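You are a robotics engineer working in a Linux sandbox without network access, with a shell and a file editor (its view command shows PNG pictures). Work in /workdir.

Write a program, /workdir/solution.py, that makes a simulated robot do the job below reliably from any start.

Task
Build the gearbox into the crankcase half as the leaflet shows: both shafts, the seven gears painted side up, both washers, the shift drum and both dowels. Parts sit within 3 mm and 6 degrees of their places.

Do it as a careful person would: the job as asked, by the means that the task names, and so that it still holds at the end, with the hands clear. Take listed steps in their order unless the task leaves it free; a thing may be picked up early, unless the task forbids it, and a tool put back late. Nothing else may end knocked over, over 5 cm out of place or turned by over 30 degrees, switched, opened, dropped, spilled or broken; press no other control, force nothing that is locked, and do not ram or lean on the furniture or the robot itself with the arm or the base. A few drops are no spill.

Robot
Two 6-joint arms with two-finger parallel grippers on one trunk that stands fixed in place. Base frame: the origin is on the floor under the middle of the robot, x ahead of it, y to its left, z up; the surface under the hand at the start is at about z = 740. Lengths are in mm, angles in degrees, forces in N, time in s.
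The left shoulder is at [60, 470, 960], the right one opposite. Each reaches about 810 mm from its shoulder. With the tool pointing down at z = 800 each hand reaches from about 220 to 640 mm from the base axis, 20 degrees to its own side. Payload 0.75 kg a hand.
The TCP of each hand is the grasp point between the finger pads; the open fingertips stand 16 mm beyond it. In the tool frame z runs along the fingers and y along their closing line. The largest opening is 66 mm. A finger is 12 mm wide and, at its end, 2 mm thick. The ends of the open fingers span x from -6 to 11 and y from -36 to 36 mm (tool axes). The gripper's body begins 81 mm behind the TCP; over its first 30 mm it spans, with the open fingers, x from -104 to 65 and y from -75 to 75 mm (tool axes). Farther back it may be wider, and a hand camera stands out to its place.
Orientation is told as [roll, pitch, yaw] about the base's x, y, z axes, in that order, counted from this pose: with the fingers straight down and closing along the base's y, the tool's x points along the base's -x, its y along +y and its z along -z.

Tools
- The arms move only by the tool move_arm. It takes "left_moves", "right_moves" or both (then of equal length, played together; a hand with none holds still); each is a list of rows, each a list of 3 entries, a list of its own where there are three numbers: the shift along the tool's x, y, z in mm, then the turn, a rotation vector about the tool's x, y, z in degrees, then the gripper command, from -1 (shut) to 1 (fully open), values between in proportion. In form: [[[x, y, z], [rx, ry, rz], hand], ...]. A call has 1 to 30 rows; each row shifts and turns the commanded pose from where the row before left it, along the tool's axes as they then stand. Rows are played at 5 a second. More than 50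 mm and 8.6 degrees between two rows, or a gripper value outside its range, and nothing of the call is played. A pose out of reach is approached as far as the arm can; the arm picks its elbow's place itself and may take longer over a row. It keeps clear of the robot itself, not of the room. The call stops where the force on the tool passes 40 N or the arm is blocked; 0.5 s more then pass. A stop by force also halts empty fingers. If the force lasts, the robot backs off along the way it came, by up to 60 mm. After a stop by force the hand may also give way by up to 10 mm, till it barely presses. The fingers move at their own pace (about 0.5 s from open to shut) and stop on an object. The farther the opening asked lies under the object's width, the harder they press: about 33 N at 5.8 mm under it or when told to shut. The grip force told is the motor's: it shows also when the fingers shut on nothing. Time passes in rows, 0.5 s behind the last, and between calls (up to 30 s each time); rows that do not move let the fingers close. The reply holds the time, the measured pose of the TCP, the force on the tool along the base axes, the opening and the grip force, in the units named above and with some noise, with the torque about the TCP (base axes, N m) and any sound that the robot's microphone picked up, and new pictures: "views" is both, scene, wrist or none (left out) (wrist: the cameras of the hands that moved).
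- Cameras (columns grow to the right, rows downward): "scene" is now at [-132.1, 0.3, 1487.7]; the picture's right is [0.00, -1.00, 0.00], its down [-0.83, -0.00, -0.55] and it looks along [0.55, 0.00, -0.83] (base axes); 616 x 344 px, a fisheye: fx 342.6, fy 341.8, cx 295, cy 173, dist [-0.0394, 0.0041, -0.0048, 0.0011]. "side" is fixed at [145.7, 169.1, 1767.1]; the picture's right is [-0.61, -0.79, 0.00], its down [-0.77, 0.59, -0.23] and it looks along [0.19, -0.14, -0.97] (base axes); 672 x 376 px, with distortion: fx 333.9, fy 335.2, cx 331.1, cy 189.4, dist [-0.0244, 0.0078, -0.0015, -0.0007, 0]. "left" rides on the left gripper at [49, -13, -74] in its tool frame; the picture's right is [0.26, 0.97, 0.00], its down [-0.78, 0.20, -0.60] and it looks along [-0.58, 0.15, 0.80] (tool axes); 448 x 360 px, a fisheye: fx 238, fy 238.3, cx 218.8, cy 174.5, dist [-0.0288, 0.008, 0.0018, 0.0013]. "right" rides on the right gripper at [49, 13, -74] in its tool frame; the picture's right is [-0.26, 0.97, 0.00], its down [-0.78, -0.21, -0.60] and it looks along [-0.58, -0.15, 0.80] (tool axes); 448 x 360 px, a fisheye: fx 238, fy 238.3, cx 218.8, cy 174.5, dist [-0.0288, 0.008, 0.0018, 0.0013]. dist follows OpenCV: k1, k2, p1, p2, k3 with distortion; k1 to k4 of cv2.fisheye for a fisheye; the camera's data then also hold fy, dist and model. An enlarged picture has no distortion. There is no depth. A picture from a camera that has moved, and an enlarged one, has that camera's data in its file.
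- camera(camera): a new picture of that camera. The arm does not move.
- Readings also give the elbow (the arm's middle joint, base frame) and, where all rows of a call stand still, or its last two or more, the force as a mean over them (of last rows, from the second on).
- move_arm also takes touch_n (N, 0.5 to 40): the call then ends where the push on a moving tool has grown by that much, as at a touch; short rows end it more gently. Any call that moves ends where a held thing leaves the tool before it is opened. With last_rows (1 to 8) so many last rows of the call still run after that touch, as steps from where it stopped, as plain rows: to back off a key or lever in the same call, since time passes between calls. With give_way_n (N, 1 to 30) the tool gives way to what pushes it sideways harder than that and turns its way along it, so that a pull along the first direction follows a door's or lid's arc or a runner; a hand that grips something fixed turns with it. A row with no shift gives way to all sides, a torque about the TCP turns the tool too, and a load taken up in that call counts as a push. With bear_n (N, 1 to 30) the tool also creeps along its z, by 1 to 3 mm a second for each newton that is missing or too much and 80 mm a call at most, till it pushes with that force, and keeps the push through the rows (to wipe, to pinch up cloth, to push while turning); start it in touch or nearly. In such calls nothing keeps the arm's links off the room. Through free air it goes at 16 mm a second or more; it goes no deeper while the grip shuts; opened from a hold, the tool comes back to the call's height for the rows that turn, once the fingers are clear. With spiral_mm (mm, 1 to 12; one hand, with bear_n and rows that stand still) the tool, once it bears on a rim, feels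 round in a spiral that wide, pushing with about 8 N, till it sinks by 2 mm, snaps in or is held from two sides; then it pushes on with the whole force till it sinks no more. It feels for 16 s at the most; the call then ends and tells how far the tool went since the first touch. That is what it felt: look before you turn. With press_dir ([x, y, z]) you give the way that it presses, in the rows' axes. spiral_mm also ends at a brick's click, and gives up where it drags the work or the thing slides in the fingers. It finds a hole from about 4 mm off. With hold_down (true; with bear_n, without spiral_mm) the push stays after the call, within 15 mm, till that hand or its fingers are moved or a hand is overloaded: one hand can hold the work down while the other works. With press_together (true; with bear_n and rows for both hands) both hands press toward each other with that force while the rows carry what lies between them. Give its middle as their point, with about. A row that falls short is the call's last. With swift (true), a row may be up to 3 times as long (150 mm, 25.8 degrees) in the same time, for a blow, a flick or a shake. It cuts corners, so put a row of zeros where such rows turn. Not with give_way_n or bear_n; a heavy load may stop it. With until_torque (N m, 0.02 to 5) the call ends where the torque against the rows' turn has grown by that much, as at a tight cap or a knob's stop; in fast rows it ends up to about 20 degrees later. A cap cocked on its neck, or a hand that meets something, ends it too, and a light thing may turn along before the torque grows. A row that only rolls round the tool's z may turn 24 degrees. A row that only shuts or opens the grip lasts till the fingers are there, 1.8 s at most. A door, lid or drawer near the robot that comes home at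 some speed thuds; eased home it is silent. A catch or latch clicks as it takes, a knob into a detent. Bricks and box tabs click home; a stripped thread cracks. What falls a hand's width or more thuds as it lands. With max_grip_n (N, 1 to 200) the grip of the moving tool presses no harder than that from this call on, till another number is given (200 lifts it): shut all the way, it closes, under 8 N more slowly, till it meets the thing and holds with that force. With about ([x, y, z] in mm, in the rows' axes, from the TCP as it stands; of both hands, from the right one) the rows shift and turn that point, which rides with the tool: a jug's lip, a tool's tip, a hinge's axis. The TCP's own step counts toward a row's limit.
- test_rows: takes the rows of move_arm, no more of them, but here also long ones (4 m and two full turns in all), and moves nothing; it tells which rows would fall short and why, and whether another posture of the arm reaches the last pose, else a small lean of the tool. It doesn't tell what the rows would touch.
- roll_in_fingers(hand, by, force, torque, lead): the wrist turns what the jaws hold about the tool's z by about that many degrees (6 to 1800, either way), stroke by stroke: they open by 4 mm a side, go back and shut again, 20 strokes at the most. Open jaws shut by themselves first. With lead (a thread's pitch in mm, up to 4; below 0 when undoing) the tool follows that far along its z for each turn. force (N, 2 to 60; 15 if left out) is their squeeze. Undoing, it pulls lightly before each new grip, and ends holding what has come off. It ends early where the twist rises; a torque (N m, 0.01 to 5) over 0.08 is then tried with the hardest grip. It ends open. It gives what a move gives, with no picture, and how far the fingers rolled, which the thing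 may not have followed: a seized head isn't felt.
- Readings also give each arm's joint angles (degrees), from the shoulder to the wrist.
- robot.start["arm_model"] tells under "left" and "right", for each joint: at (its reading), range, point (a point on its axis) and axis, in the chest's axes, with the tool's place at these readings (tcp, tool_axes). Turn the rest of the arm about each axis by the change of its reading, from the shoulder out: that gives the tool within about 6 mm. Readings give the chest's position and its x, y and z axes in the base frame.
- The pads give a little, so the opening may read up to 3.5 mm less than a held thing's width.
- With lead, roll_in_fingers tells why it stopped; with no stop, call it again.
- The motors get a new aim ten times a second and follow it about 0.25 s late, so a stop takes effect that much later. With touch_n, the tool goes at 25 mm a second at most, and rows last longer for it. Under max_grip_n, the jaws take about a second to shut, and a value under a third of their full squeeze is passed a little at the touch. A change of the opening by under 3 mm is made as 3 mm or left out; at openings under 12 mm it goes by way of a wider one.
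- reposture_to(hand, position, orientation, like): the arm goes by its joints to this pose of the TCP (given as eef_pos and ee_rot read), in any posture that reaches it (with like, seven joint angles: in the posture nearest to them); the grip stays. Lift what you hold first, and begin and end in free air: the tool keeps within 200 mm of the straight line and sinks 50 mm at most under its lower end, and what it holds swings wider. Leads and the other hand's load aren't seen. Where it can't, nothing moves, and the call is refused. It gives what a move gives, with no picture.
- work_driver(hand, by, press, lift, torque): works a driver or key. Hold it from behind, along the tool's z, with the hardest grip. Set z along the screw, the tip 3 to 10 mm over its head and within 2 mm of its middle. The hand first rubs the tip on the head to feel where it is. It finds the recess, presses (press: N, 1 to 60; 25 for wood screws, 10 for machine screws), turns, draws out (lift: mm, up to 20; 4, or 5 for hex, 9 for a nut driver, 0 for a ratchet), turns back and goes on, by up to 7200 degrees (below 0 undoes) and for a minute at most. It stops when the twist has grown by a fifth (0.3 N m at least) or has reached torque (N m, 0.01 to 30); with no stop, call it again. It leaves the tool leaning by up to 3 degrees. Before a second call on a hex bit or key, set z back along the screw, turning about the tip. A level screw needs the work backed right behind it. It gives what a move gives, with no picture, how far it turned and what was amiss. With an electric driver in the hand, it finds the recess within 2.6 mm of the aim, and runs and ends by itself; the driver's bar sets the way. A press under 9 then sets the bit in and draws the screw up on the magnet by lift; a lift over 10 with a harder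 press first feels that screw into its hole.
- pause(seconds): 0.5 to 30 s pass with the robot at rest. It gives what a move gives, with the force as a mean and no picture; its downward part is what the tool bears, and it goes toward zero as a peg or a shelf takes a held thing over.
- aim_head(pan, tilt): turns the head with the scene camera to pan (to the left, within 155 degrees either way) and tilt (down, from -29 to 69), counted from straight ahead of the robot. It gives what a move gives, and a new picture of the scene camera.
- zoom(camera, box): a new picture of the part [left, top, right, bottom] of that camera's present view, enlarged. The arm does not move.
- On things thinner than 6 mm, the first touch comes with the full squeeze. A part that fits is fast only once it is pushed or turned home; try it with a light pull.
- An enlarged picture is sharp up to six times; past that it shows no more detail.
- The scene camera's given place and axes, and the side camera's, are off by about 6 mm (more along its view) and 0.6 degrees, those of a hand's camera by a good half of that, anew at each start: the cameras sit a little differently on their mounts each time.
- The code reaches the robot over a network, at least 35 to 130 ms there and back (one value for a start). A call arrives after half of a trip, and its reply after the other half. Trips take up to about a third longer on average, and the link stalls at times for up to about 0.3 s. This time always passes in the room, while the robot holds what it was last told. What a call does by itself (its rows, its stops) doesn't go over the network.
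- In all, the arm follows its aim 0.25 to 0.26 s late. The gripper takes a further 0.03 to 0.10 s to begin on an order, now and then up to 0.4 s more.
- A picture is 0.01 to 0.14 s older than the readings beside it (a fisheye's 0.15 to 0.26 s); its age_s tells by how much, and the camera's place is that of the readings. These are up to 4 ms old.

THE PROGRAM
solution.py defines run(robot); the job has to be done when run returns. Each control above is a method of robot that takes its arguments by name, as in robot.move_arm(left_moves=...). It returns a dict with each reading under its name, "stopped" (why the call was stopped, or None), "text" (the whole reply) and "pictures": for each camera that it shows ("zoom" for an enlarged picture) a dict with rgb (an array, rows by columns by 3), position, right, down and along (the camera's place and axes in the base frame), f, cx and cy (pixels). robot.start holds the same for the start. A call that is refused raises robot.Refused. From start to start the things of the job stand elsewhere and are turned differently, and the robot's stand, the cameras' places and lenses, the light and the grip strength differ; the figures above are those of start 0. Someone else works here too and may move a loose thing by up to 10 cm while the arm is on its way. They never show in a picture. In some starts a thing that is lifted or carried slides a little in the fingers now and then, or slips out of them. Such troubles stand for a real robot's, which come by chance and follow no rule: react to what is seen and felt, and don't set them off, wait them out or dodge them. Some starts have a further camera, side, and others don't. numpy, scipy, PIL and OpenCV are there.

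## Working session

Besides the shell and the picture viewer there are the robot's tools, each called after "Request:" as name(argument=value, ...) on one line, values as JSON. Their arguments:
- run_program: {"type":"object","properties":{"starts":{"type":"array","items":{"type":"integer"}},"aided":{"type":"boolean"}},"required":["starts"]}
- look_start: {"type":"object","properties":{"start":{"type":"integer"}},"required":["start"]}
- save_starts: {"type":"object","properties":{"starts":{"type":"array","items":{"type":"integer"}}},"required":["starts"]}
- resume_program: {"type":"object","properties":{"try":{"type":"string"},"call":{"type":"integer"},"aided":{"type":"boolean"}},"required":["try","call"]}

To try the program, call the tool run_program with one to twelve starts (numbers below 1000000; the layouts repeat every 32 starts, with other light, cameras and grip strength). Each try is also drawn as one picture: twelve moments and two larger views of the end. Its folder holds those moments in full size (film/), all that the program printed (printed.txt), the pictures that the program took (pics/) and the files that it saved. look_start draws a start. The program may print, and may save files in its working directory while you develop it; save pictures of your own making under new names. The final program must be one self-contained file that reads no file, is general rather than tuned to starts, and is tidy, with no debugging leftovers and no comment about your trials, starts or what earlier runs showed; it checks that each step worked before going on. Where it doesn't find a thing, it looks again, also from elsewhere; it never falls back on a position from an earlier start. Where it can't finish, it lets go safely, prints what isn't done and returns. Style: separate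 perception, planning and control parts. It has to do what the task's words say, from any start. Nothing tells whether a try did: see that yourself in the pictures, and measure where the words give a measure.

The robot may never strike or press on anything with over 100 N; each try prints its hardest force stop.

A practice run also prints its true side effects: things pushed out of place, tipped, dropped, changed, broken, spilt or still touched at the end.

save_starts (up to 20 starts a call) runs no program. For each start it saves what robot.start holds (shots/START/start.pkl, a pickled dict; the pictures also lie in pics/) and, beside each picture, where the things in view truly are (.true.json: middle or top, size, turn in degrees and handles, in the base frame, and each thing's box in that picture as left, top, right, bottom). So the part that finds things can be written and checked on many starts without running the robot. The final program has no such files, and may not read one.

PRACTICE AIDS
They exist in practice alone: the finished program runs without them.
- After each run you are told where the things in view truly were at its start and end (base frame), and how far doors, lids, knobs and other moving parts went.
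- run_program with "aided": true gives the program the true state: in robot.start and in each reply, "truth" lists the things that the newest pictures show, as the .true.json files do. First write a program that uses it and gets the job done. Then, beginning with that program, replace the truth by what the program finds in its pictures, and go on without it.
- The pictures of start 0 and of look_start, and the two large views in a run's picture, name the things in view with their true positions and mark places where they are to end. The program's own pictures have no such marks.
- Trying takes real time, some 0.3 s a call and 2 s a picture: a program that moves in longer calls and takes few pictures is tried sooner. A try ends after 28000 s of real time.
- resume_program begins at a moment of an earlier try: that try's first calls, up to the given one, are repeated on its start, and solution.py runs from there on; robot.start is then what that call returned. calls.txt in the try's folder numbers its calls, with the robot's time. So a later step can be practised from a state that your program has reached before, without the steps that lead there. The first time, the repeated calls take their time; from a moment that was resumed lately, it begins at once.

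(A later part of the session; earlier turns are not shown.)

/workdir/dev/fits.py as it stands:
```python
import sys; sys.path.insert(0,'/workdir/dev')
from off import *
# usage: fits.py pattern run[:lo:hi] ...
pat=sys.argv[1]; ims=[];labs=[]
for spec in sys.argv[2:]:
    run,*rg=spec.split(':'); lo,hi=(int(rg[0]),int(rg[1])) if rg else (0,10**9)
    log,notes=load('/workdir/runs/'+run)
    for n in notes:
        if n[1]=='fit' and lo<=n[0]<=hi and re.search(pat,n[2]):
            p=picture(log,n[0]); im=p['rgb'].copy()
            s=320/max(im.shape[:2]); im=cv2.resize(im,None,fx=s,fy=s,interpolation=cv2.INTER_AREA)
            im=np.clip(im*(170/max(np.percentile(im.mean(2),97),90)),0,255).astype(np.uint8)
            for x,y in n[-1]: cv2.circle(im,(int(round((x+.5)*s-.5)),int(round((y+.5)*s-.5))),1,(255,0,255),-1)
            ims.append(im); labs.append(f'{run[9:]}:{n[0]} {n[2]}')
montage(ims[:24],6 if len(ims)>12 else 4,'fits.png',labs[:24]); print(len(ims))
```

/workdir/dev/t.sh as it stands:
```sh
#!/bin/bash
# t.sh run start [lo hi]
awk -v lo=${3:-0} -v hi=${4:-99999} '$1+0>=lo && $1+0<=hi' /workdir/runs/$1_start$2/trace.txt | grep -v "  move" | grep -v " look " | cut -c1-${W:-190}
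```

```bash
cd /workdir; dev/t.sh 017 38 55 112; echo; dev/t.sh 017 40 55 100
```

```text
  55 measure main shaft 126 167 129 167 0.76 [  84.77 -188.98  744.23] [ 0. -0.  1.] moved [-0.23 -0.18  0.23]
  60 at part 0.8 [ 1.28 -0.37 -0.81] [-9.7 -8.5  1.8]
  61 gripped 16.2 [ 1.18 -0.68 -0.71] [-11.1  -7.4   3. ]
  69 held main shaft 62 124 shift [-1.89  0.99  3.76] turn [-0.65  1.22  0.24] w 16.1
  69 replanned 0.6 [-3.5  -4.55  3.46  0.47 -1.3   0.01]
  79 over mouth [ -3.61  -4.23 -17.56]
  79 entered 23.6 [ -3.61  -4.23 -33.16] [ 3.1  4.  18.8]
  80 felt [ -4.51  -6.3  858.04] ['time_s: 198.6', 'the right tool went since the first touch: [-2.4, -2.8, -2.6]']
  82 anchored [ -5.29  -6.92 858.22]
  82 TROUBLE holding it does not find its way in
  86 held main shaft 67 122 shift [11.54  0.39  4.  ] turn [-0.31  3.15  0.08] w 16.1
  86 replanned 0.8 [ 3.45  4.27  7.92  2.21 -2.27  0.05]
  94 over mouth [-1.87 -1.27 -6.45]
  96 entered 11.9 [ -0.28   0.15 -21.51] [8.  8.7 9.8]
  97 felt [ -3.1   -3.21 855.02] ['time_s: 242.3', 'the right tool went since the first touch: [-1.2, -1.0, -2.2]']
  99 anchored [ -3.31  -3.41 855.01]
  99 TROUBLE holding it does not find its way in
 103 held main shaft 90 127 shift [-3.57 -0.9   5.62] turn [ 0.84 -6.09 -0.26] w 16.1
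 103 replanned 1.3 [ 1.56  1.62  3.99 -4.11  4.59 -0.06]
 111 over mouth [ 0.32 -1.04 -2.07]

  59 at part 0.1 [ 1.09  0.42 -0.06] [-8.2 -2.6  2.8]
  60 gripped 16.2 [0.89 0.12 0.14] [ 4.2 -0.4  5.7]
  68 held main shaft 120 159 shift [-2.69 -0.88 -0.84] turn [ 0.29 -0.46 -0.03] w 16.2
  68 replanned 0.1 [-2.63 -1.44 -1.27 -0.24  0.75  0.  ]
  76 over mouth [-0.57  0.03 -4.49]
  79 entered 7.3 [ -2.4   -1.75 -16.86] [6.3 5.8 9.2]
  80 felt [  0.41   2.19 836.8 ] ['time_s: 189.1', 'the right tool went since the first touch: [0.8, 1.0, -3.0]']
  82 anchored [  0.2    1.88 836.79]
  82 TROUBLE holding it does not find its way in
  86 held main shaft 100 115 shift [ 6.48  0.72 -3.55] turn [-0.33  7.48  0.07] w 16.2
  86 replanned 0.4 [ 0.05 -0.47 -2.64  4.55 -5.95 -0.02]
  94 over mouth [ 0.38  0.3  -4.01]
 100 entered 0.4 [ -0.32  -0.41 -10.  ] [3.  1.7 2.5]
```

```bash
cd /workdir; awk '$1+0>=55 && $1+0<=116' runs/017_start38/trace.txt | cut -c1-200; python3 dev/fits.py "main shaft$" runs/017_start38:50:125 runs/017_start40:50:110 2>&1 | tail -3
```

```text
  55 measure main shaft 126 167 129 167 0.76 [  84.77 -188.98  744.23] [ 0. -0.  1.] moved [-0.23 -0.18  0.23]
  56     move 1 [  83.55 -187.82  892.79] miss [-0.09 -0.71 -0.85] F [-8.  -6.2  1.2] lead [ 0.13 -0.99  0.66 -0.35 -0.98  0.57] w 31.0
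  57     move 7 [  83.93 -186.89  817.47] miss [-0.25 -1.5  -5.05] F [1.3 1.8 3.9] lead [-0.04 -0.27 -0.01 -0.51 -0.48  0.51] w 31.0
  58     move 1 [  83.15 -189.11  807.14] miss [0.44 0.63 1.74] F [3.  2.4 2.9] lead [-0.09 -0.32 -0.73 -0.32  0.25 -0.02] w 31.0
  59     move 1 [  83.07 -189.49  803.53] miss [ 0.55  1.01 -0.4 ] F [-10.6 -10.1   1.4] lead [ 0.13 -0.19 -1.22 -0.33 -0.04  0.13] w 31.0
  60     move 1 [  82.36 -188.08  803.23] miss [ 1.27 -0.38 -0.81] F [-9.7 -8.5  1.8] lead [ 0.07 -0.15 -1.19 -0.18  0.14 -0.22] w 31.0
  60 at part 0.8 [ 1.28 -0.37 -0.81] [-9.7 -8.5  1.8]
  61 gripped 16.2 [ 1.18 -0.68 -0.71] [-11.1  -7.4   3. ]
  62     move 1 [  82.97 -188.21  806.17] miss [-0.59  0.39  2.96] F [ 3.7  3.3 -7.3] lead [ 0.02 -3.46 -0.57 -0.43 -0.08  0.16] w 16.2
  63     move 1 [  83.18 -187.82  809.8 ] miss [-0.5   0.07  2.36] F [-0.3 -1.3 -8.1] lead [ 0.14 -3.4  -0.86 -0.74  0.14 -0.16] w 16.2
  64     move 1 [  82.69 -187.28  813.08] miss [ 0.03 -0.12  2.71] F [ 0.8 -0.5 -7.7] lead [-0.1  -3.55 -1.   -0.35  0.06 -0.2 ] w 16.2
  65     move 1 [  83.18 -187.58  817.71] miss [-0.74  0.41  1.4 ] F [ 5.6  5.2 -7.1] lead [-0.23 -3.41 -0.75 -0.82  0.27 -0.01] w 17.1
  66     move 1 [  85.56 -189.36  823.89] miss [-3.09  2.25 -3.81] F [ 7.3  7.4 -4.4] lead [-0.06 -3.1  -0.55 -0.61 -0.18  0.3 ] w 16.1
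  67     move 8 [ -0.39   0.67 866.78] miss [-0.52 -1.75 -4.19] F [-2.6 -2.2  0.8] lead [ 0.04 -0.62 -0.32 -0.23 -0.2  -0.05] w 16.1
  68 look right 215 282 [-0.95  0.03 -0.27  0.06 -0.34 -0.15]
  69 held main shaft 62 124 shift [-1.89  0.99  3.76] turn [-0.65  1.22  0.24] w 16.1
  69 replanned 0.6 [-3.5  -4.55  3.46  0.47 -1.3   0.01]
  70     move 1 [ -3.16  -2.79 860.97] miss [-0.38 -2.39 -3.9 ] F [14.7 18.1 -0.5] lead [ 0.09 -2.93  0.13 -0.27 -0.32 -0.14] w 16.1
  71     move 1 [ -3.31  -2.61 860.84] miss [-0.24 -2.43 -6.47] F [ 7.6 11.   6.6] lead [-0.28 -1.25 -0.18  0.08  0.11 -0.44] w 16.1
  72     move 1 [ -3.43  -2.89 860.85] miss [-0.51 -2.45 -6.39] F [10.3 15.5  6.1] lead [-0.32 -1.53  0.37  0.11 -0.22 -0.52] w 16.1
  73     move 1 [ -3.58  -3.27 860.94] miss [-0.52 -2.25 -6.46] F [10.6 14.8  6.5] lead [-0.3  -1.3   0.19 -0.15  0.14 -0.31] w 16.1
  74     move 1 [ -3.91  -3.75 860.95] miss [-0.42 -2.13 -6.09] F [11.6 16.3  6.4] lead [-0.35 -1.45  0.49 -0.19 -0.03 -0.45] w 16.1
  75     move 1 [ -4.23  -6.14 861.12] miss [-0.28 -0.16 -3.14] F [12.6 15.9  1.3] lead [-0.23 -2.54  0.12 -0.27  0.15 -0.11] w 16.1
  76     move 1 [ -4.15  -6.23 861.02] miss [-0.34 -0.41 -2.89] F [ 9.2 11.5 12.2] lead [-0.19 -0.31  0.41 -0.04  0.09 -0.13] w 16.1
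  77     move 1 [ -3.48  -4.88 860.88] miss [ -1.09  -1.33 -14.36] F [-2.  -2.4 10.6] lead [-0.05  0.58  0.15 -0.08 -0.32 -0.  ] w 16.2
  78     move 1 [ -2.42  -3.55 860.7 ] miss [ -2.29  -2.59 -14.21] F [ 1.6  2.7 13.9] lead [-0.01  1.02  0.51 -0.17  0.03  0.02] w 16.2
  79     move 1 [ -2.14  -3.23 860.61] miss [ -2.62  -2.93 -14.16] F [ 3.1  4.  18.8] lead [ 0.02  1.56  0.55 -0.24  0.65  0.16] w 16.1
  79 over mouth [ -3.61  -4.23 -17.56]
  79 entered 23.6 [ -3.61  -4.23 -33.16] [ 3.1  4.  18.8]
  80 felt [ -4.51  -6.3  858.04] ['time_s: 198.6', 'the right tool went since the first touch: [-2.4, -2.8, -2.6]']
  82 anchored [ -5.29  -6.92 858.22]
  82 TROUBLE holding it does not find its way in
  83     move 2 [ -5.62  -7.29 866.8 ] miss [0.33 0.38 6.42] F [-0.6  1.  -7.9] lead [-0.01 -3.8  -0.76  0.05 -0.12 -0.05] w 16.1
  84     move 3 [ -3.16  -4.68 869.68] miss [-1.25 -0.95 -4.32] F [3.2 3.5 2.1] lead [ 0.07 -0.94 -0.25 -0.09 -0.22  0.19] w 16.1
  85 look right 226 288 [-0.81  0.03 -0.57  0.08 -0.32 -0.11]
  86 held main shaft 67 122 shift [11.54  0.39  4.  ] turn [-0.31  3.15  0.08] w 16.1
  86 replanned 0.8 [ 3.45  4.27  7.92  2.21 -2.27  0.05]
  87     move 1 [  0.14  -0.54 867.83] miss [-0.43 -0.13 -3.53] F [1.7 2.6 0.7] lead [ 0.19 -0.88 -0.07 -0.21 -0.63  0.22] w 16.1
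  88     move 1 [ -0.11   0.13 863.26] miss [-0.27 -1.02 -0.19] F [ 9.4  9.5 -0.2] lead [ 0.1  -2.1  -0.21 -0.02 -0.16  0.16] w 16.1
  89     move 1 [ -1.12  -1.13 857.56] miss [0.51 0.19 2.7 ] F [14.3 17.1 -3.4] lead [-0.15 -3.22 -0.74  0.13  0.25 -0.06] w 16.1
  90     move 1 [  0.15  -1.02 857.98] miss [-0.85  0.11 -3.41] F [-6.6 -7.2  0. ] lead [-0.   -0.74 -0.73 -0.01 -0.36  0.1 ] w 16.1
  91     move 1 [  0.81   0.01 857.7 ] miss [-1.68 -1.11 -2.72] F [6.6 7.6 6.7] lead [ 0.16 -0.93  0.19  0.05 -0.19  0.24] w 16.1
  92     move 1 [  0.71   0.02 857.81] miss [-1.74 -1.1  -3.84] F [ 1.   1.2 -2. ] lead [ 0.16 -2.08  0.41  0.02 -0.52  0.16] w 16.1
  93     move 1 [  0.51  -0.18 857.71] miss [-1.62 -0.86 -3.68] F [11.1 12.8  4. ] lead [ 0.22 -2.02  0.6   0.01 -0.56  0.27] w 16.1
  94     move 1 [  0.27  -0.45 857.71] miss [-1.42 -0.64 -3.6 ] F [12.4 14.1  3.4] lead [ 0.28 -1.74  0.24 -0.1  -0.05  0.43] w 16.1
  94 over mouth [-1.87 -1.27 -6.45]
  95     move 1 [ -1.58  -2.09 857.42] miss [ 0.43  0.73 -2.7 ] F [13.6 14.8 -1.3] lead [ 0.24 -2.45 -0.76  0.05  0.5   0.22] w 16.1
  96     move 1 [ -1.8   -2.26 857.14] miss [ 0.25  0.2  -2.72] F [8.  8.7 9.8] lead [ 0.06 -0.43 -0.    0.2  -0.02  0.11] w 16.1
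  96 entered 11.9 [ -0.28   0.15 -21.51] [8.  8.7 9.8]
  97 felt [ -3.1   -3.21 855.02] ['time_s: 242.3', 'the right tool went since the first touch: [-1.2, -1.0, -2.2]']
  99 anchored [ -3.31  -3.41 855.01]
  99 TROUBLE holding it does not find its way in
 100     move 2 [ -3.15  -3.57 867.03] miss [-0.15  0.16  2.98] F [ 6.8  8.5 -5.9] lead [-0.04 -3.31 -1.1   0.29  0.17 -0.35] w 16.1
 101     move 3 [ -1.12  -1.3  877.56] miss [ 0.16 -0.07 -4.29] F [-7.7 -9.5 -0.1] lead [ 0.06 -0.71 -0.28 -0.25 -0.73  0.26] w 16.1
 102 look right 243 313 [-0.82  0.18 -0.25  0.05 -0.22 -0.11]
 103 held main shaft 90 127 shift [-3.57 -0.9   5.62] turn [ 0.84 -6.09 -0.26] w 16.1
 103 replanned 1.3 [ 1.56  1.62  3.99 -4.11  4.59 -0.06]
 104     move 1 [ -1.13  -2.17 865.53] miss [-0.88 -0.3  -3.28] F [-13.4 -15.4  -3.1] lead [-0.1  -0.42 -1.22  0.17  0.28 -0.38] w 16.1
 105     move 1 [ -0.76  -1.75 865.6 ] miss [ 0.02  0.39 -1.75] F [-14.3 -16.2  -2.2] lead [ 0.03  0.05 -2.12  0.17  0.89 -0.13] w 16.1
 106     move 1 [ -0.56  -0.83 864.25] miss [ 0.16 -0.12  0.31] F [ -9.  -11.3  -2. ] lead [ 0.04 -0.64 -0.85  0.15 -0.13 -0.01] w 16.1
 107     move 1 [  0.82   0.97 862.06] miss [-0.89 -1.54 -0.8 ] F [-14.7 -16.1  -1.9] lead [-0.05 -0.89 -0.26 -0.01 -0.43 -0.16] w 16.1
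 108     move 1 [  0.24   0.37 858.84] miss [-0.19 -0.95  0.22] F [13.6 16.5 -2. ] lead [-0.13 -3.12  0.04  0.04 -0.47 -0.16] w 16.1
 109     move 1 [  0.54   0.37 857.95] miss [-0.28 -0.66  0.23] F [-12.6 -16.1  -2. ] lead [-0.1  -0.46 -1.32 -0.03  0.52 -0.14] w 16.1
 110     move 1 [  1.26   0.36 861.96] miss [-1.05 -0.61 -3.76] F [-5.7 -6.8 -1.8] lead [-0.01 -1.67 -0.46  0.15 -0.15 -0.06] w 16.1
 111     move 1 [ -0.03   0.85 857.33] miss [ 0.29 -0.92  1.  ] F [1.9 2.  1.1] lead [ 0.1  -0.64 -0.2   0.05 -0.12  0.15] w 16.1
 111 over mouth [ 0.32 -1.04 -2.07]
 112     move 1 [ -0.14   0.56 854.04] miss [ 0.38 -0.28  0.3 ] F [2.7 3.2 1.5] lead [-0.2  -0.43 -0.61  0.08  0.15 -0.27] w 16.1
 113     move 1 [  0.66  -0.03 851.64] miss [-0.52  0.25 -0.6 ] F [1.6 4.7 1.7] lead [-0.09 -0.51 -0.29  0.01 -0.14 -0.02] w 16.1
 114     move 1 [  0.46  -0.12 849.24] miss [0.23 0.13 0.03] F [3.  2.5 2.2] lead [-0.01 -0.4  -0.57  0.02  0.05  0.02] w 16.1
 114 entered -0.0 [-0.16 -0.07 -9.57] [3.  2.5 2.2]
 115     move 1 [  0.66  -0.11 844.94] miss [-0.15  0.04  0.3 ] F [2.4 2.6 2. ] lead [ 0.01 -0.51 -0.44  0.04  0.03 -0.07] w 16.1
 116     move 1 [  0.65  -0.09 841.04] miss [ 0.05  0.04 -0.1 ] F [1.6 2.4 1.7] lead [ 0.   -0.47 -0.48  0.01 -0.01  0.04] w 16.1
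    d=glob.glob(f'/workdir/runs/{run}*')[0] if not os.path.isdir(run) else run
      ~~~~~~~~~~~~~~~~~~~~~~~~~~~~~~~~~~^^^
IndexError: list index out of range
```

View /workdir/view/fits.png

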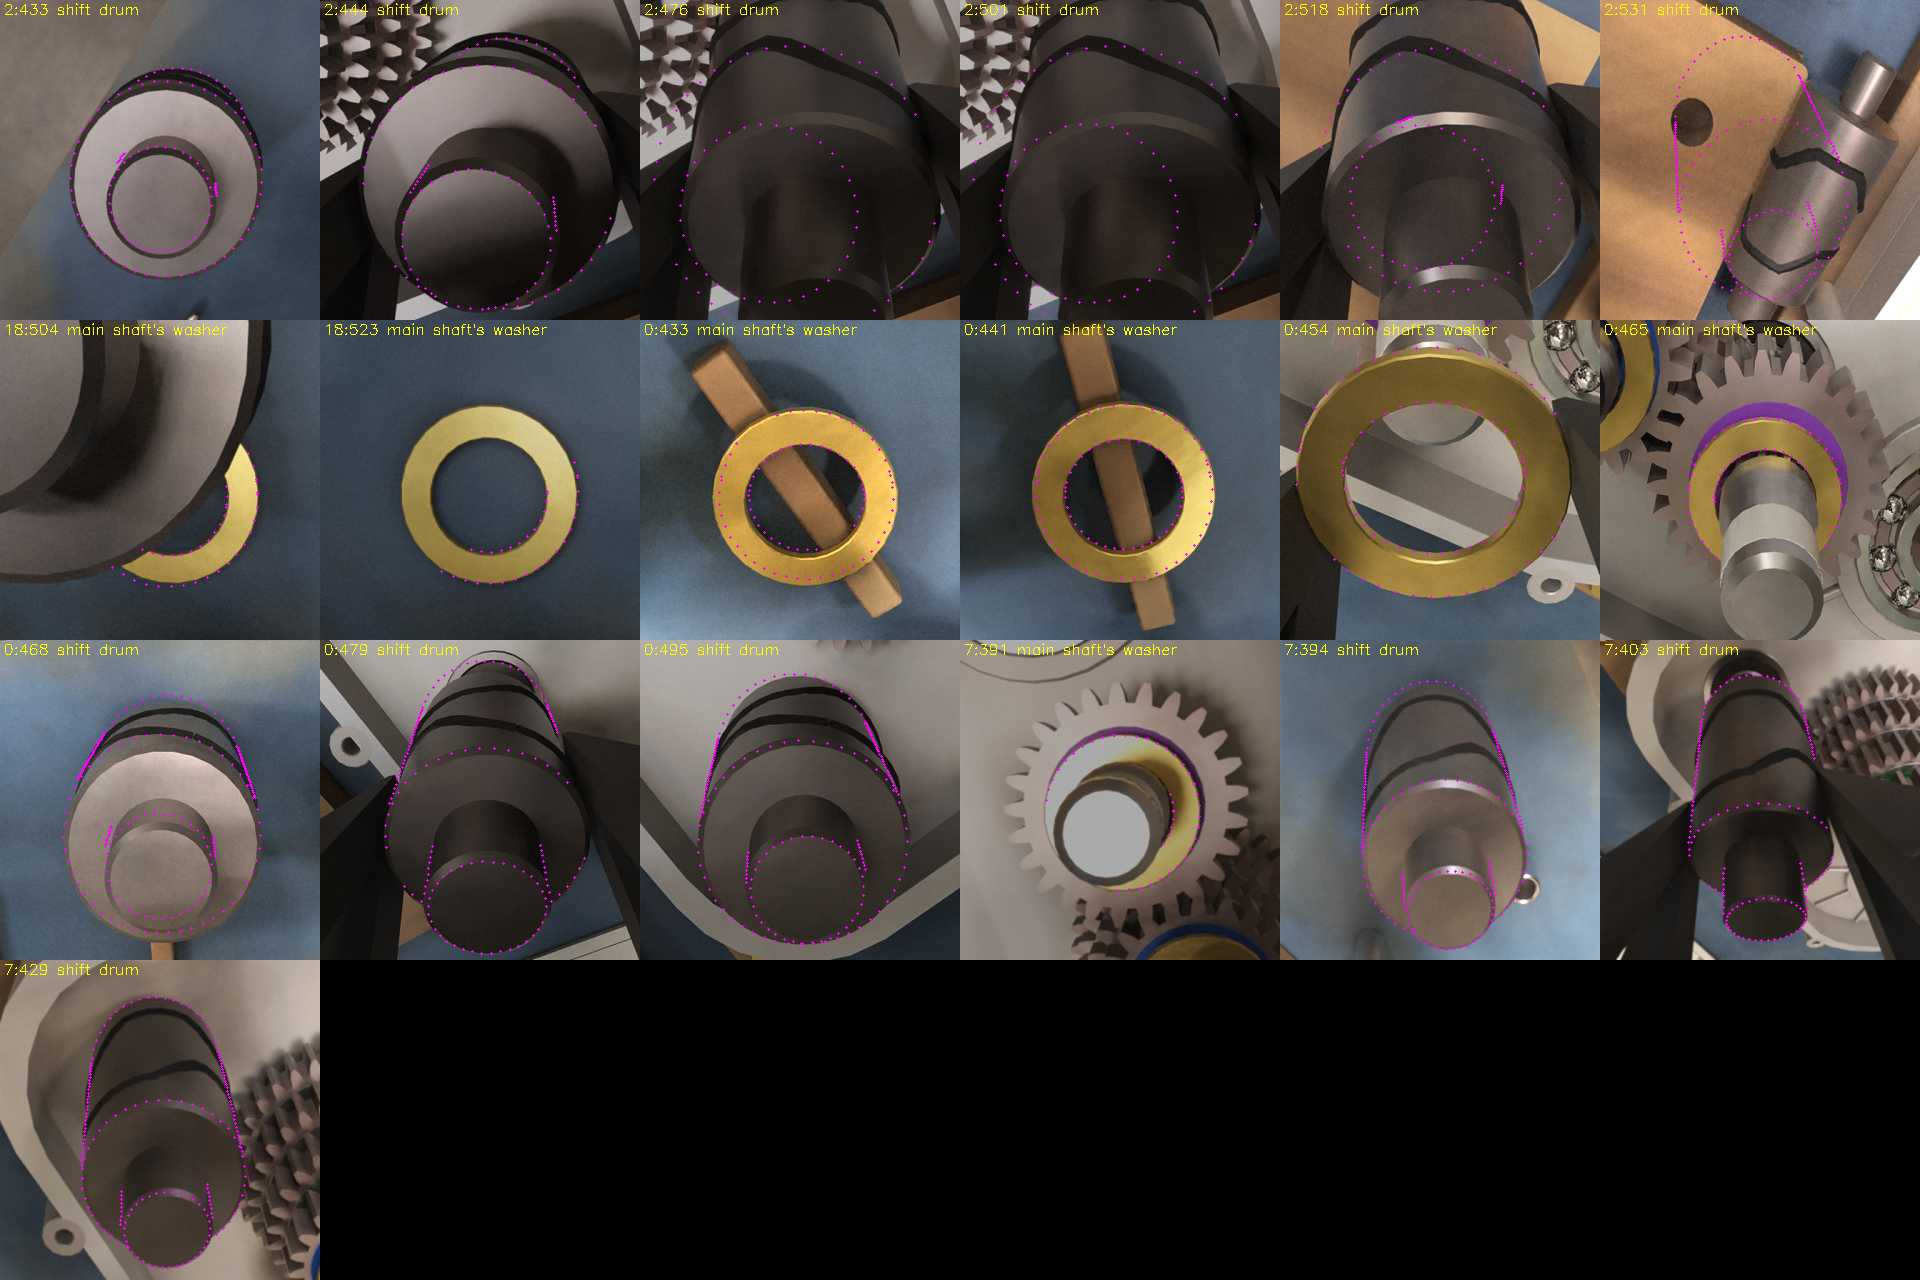

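```bash
cd /workdir; cat dev/fits.py; python3 dev/fits.py "main shaft$" 017_start38:50:125 017_start40:50:110 2>&1 | tail -3
```

```text
import sys; sys.path.insert(0,'/workdir/dev')
from off import *
# usage: fits.py pattern run[:lo:hi] ...
pat=sys.argv[1]; ims=[];labs=[]
for spec in sys.argv[2:]:
    run,*rg=spec.split(':'); lo,hi=(int(rg[0]),int(rg[1])) if rg else (0,10**9)
    log,notes=load('/workdir/runs/'+run)
    for n in notes:
        if n[1]=='fit' and lo<=n[0]<=hi and re.search(pat,n[2]):
            p=picture(log,n[0]); im=p['rgb'].copy()
            s=320/max(im.shape[:2]); im=cv2.resize(im,None,fx=s,fy=s,interpolation=cv2.INTER_AREA)
            im=np.clip(im*(170/max(np.percentile(im.mean(2),97),90)),0,255).astype(np.uint8)
            for x,y in n[-1]: cv2.circle(im,(int(round((x+.5)*s-.5)),int(round((y+.5)*s-.5))),1,(255,0,255),-1)
            ims.append(im); labs.append(f'{run[9:]}:{n[0]} {n[2]}')
montage(ims[:24],6 if len(ims)>12 else 4,'fits.png',labs[:24]); print(len(ims))
8
```

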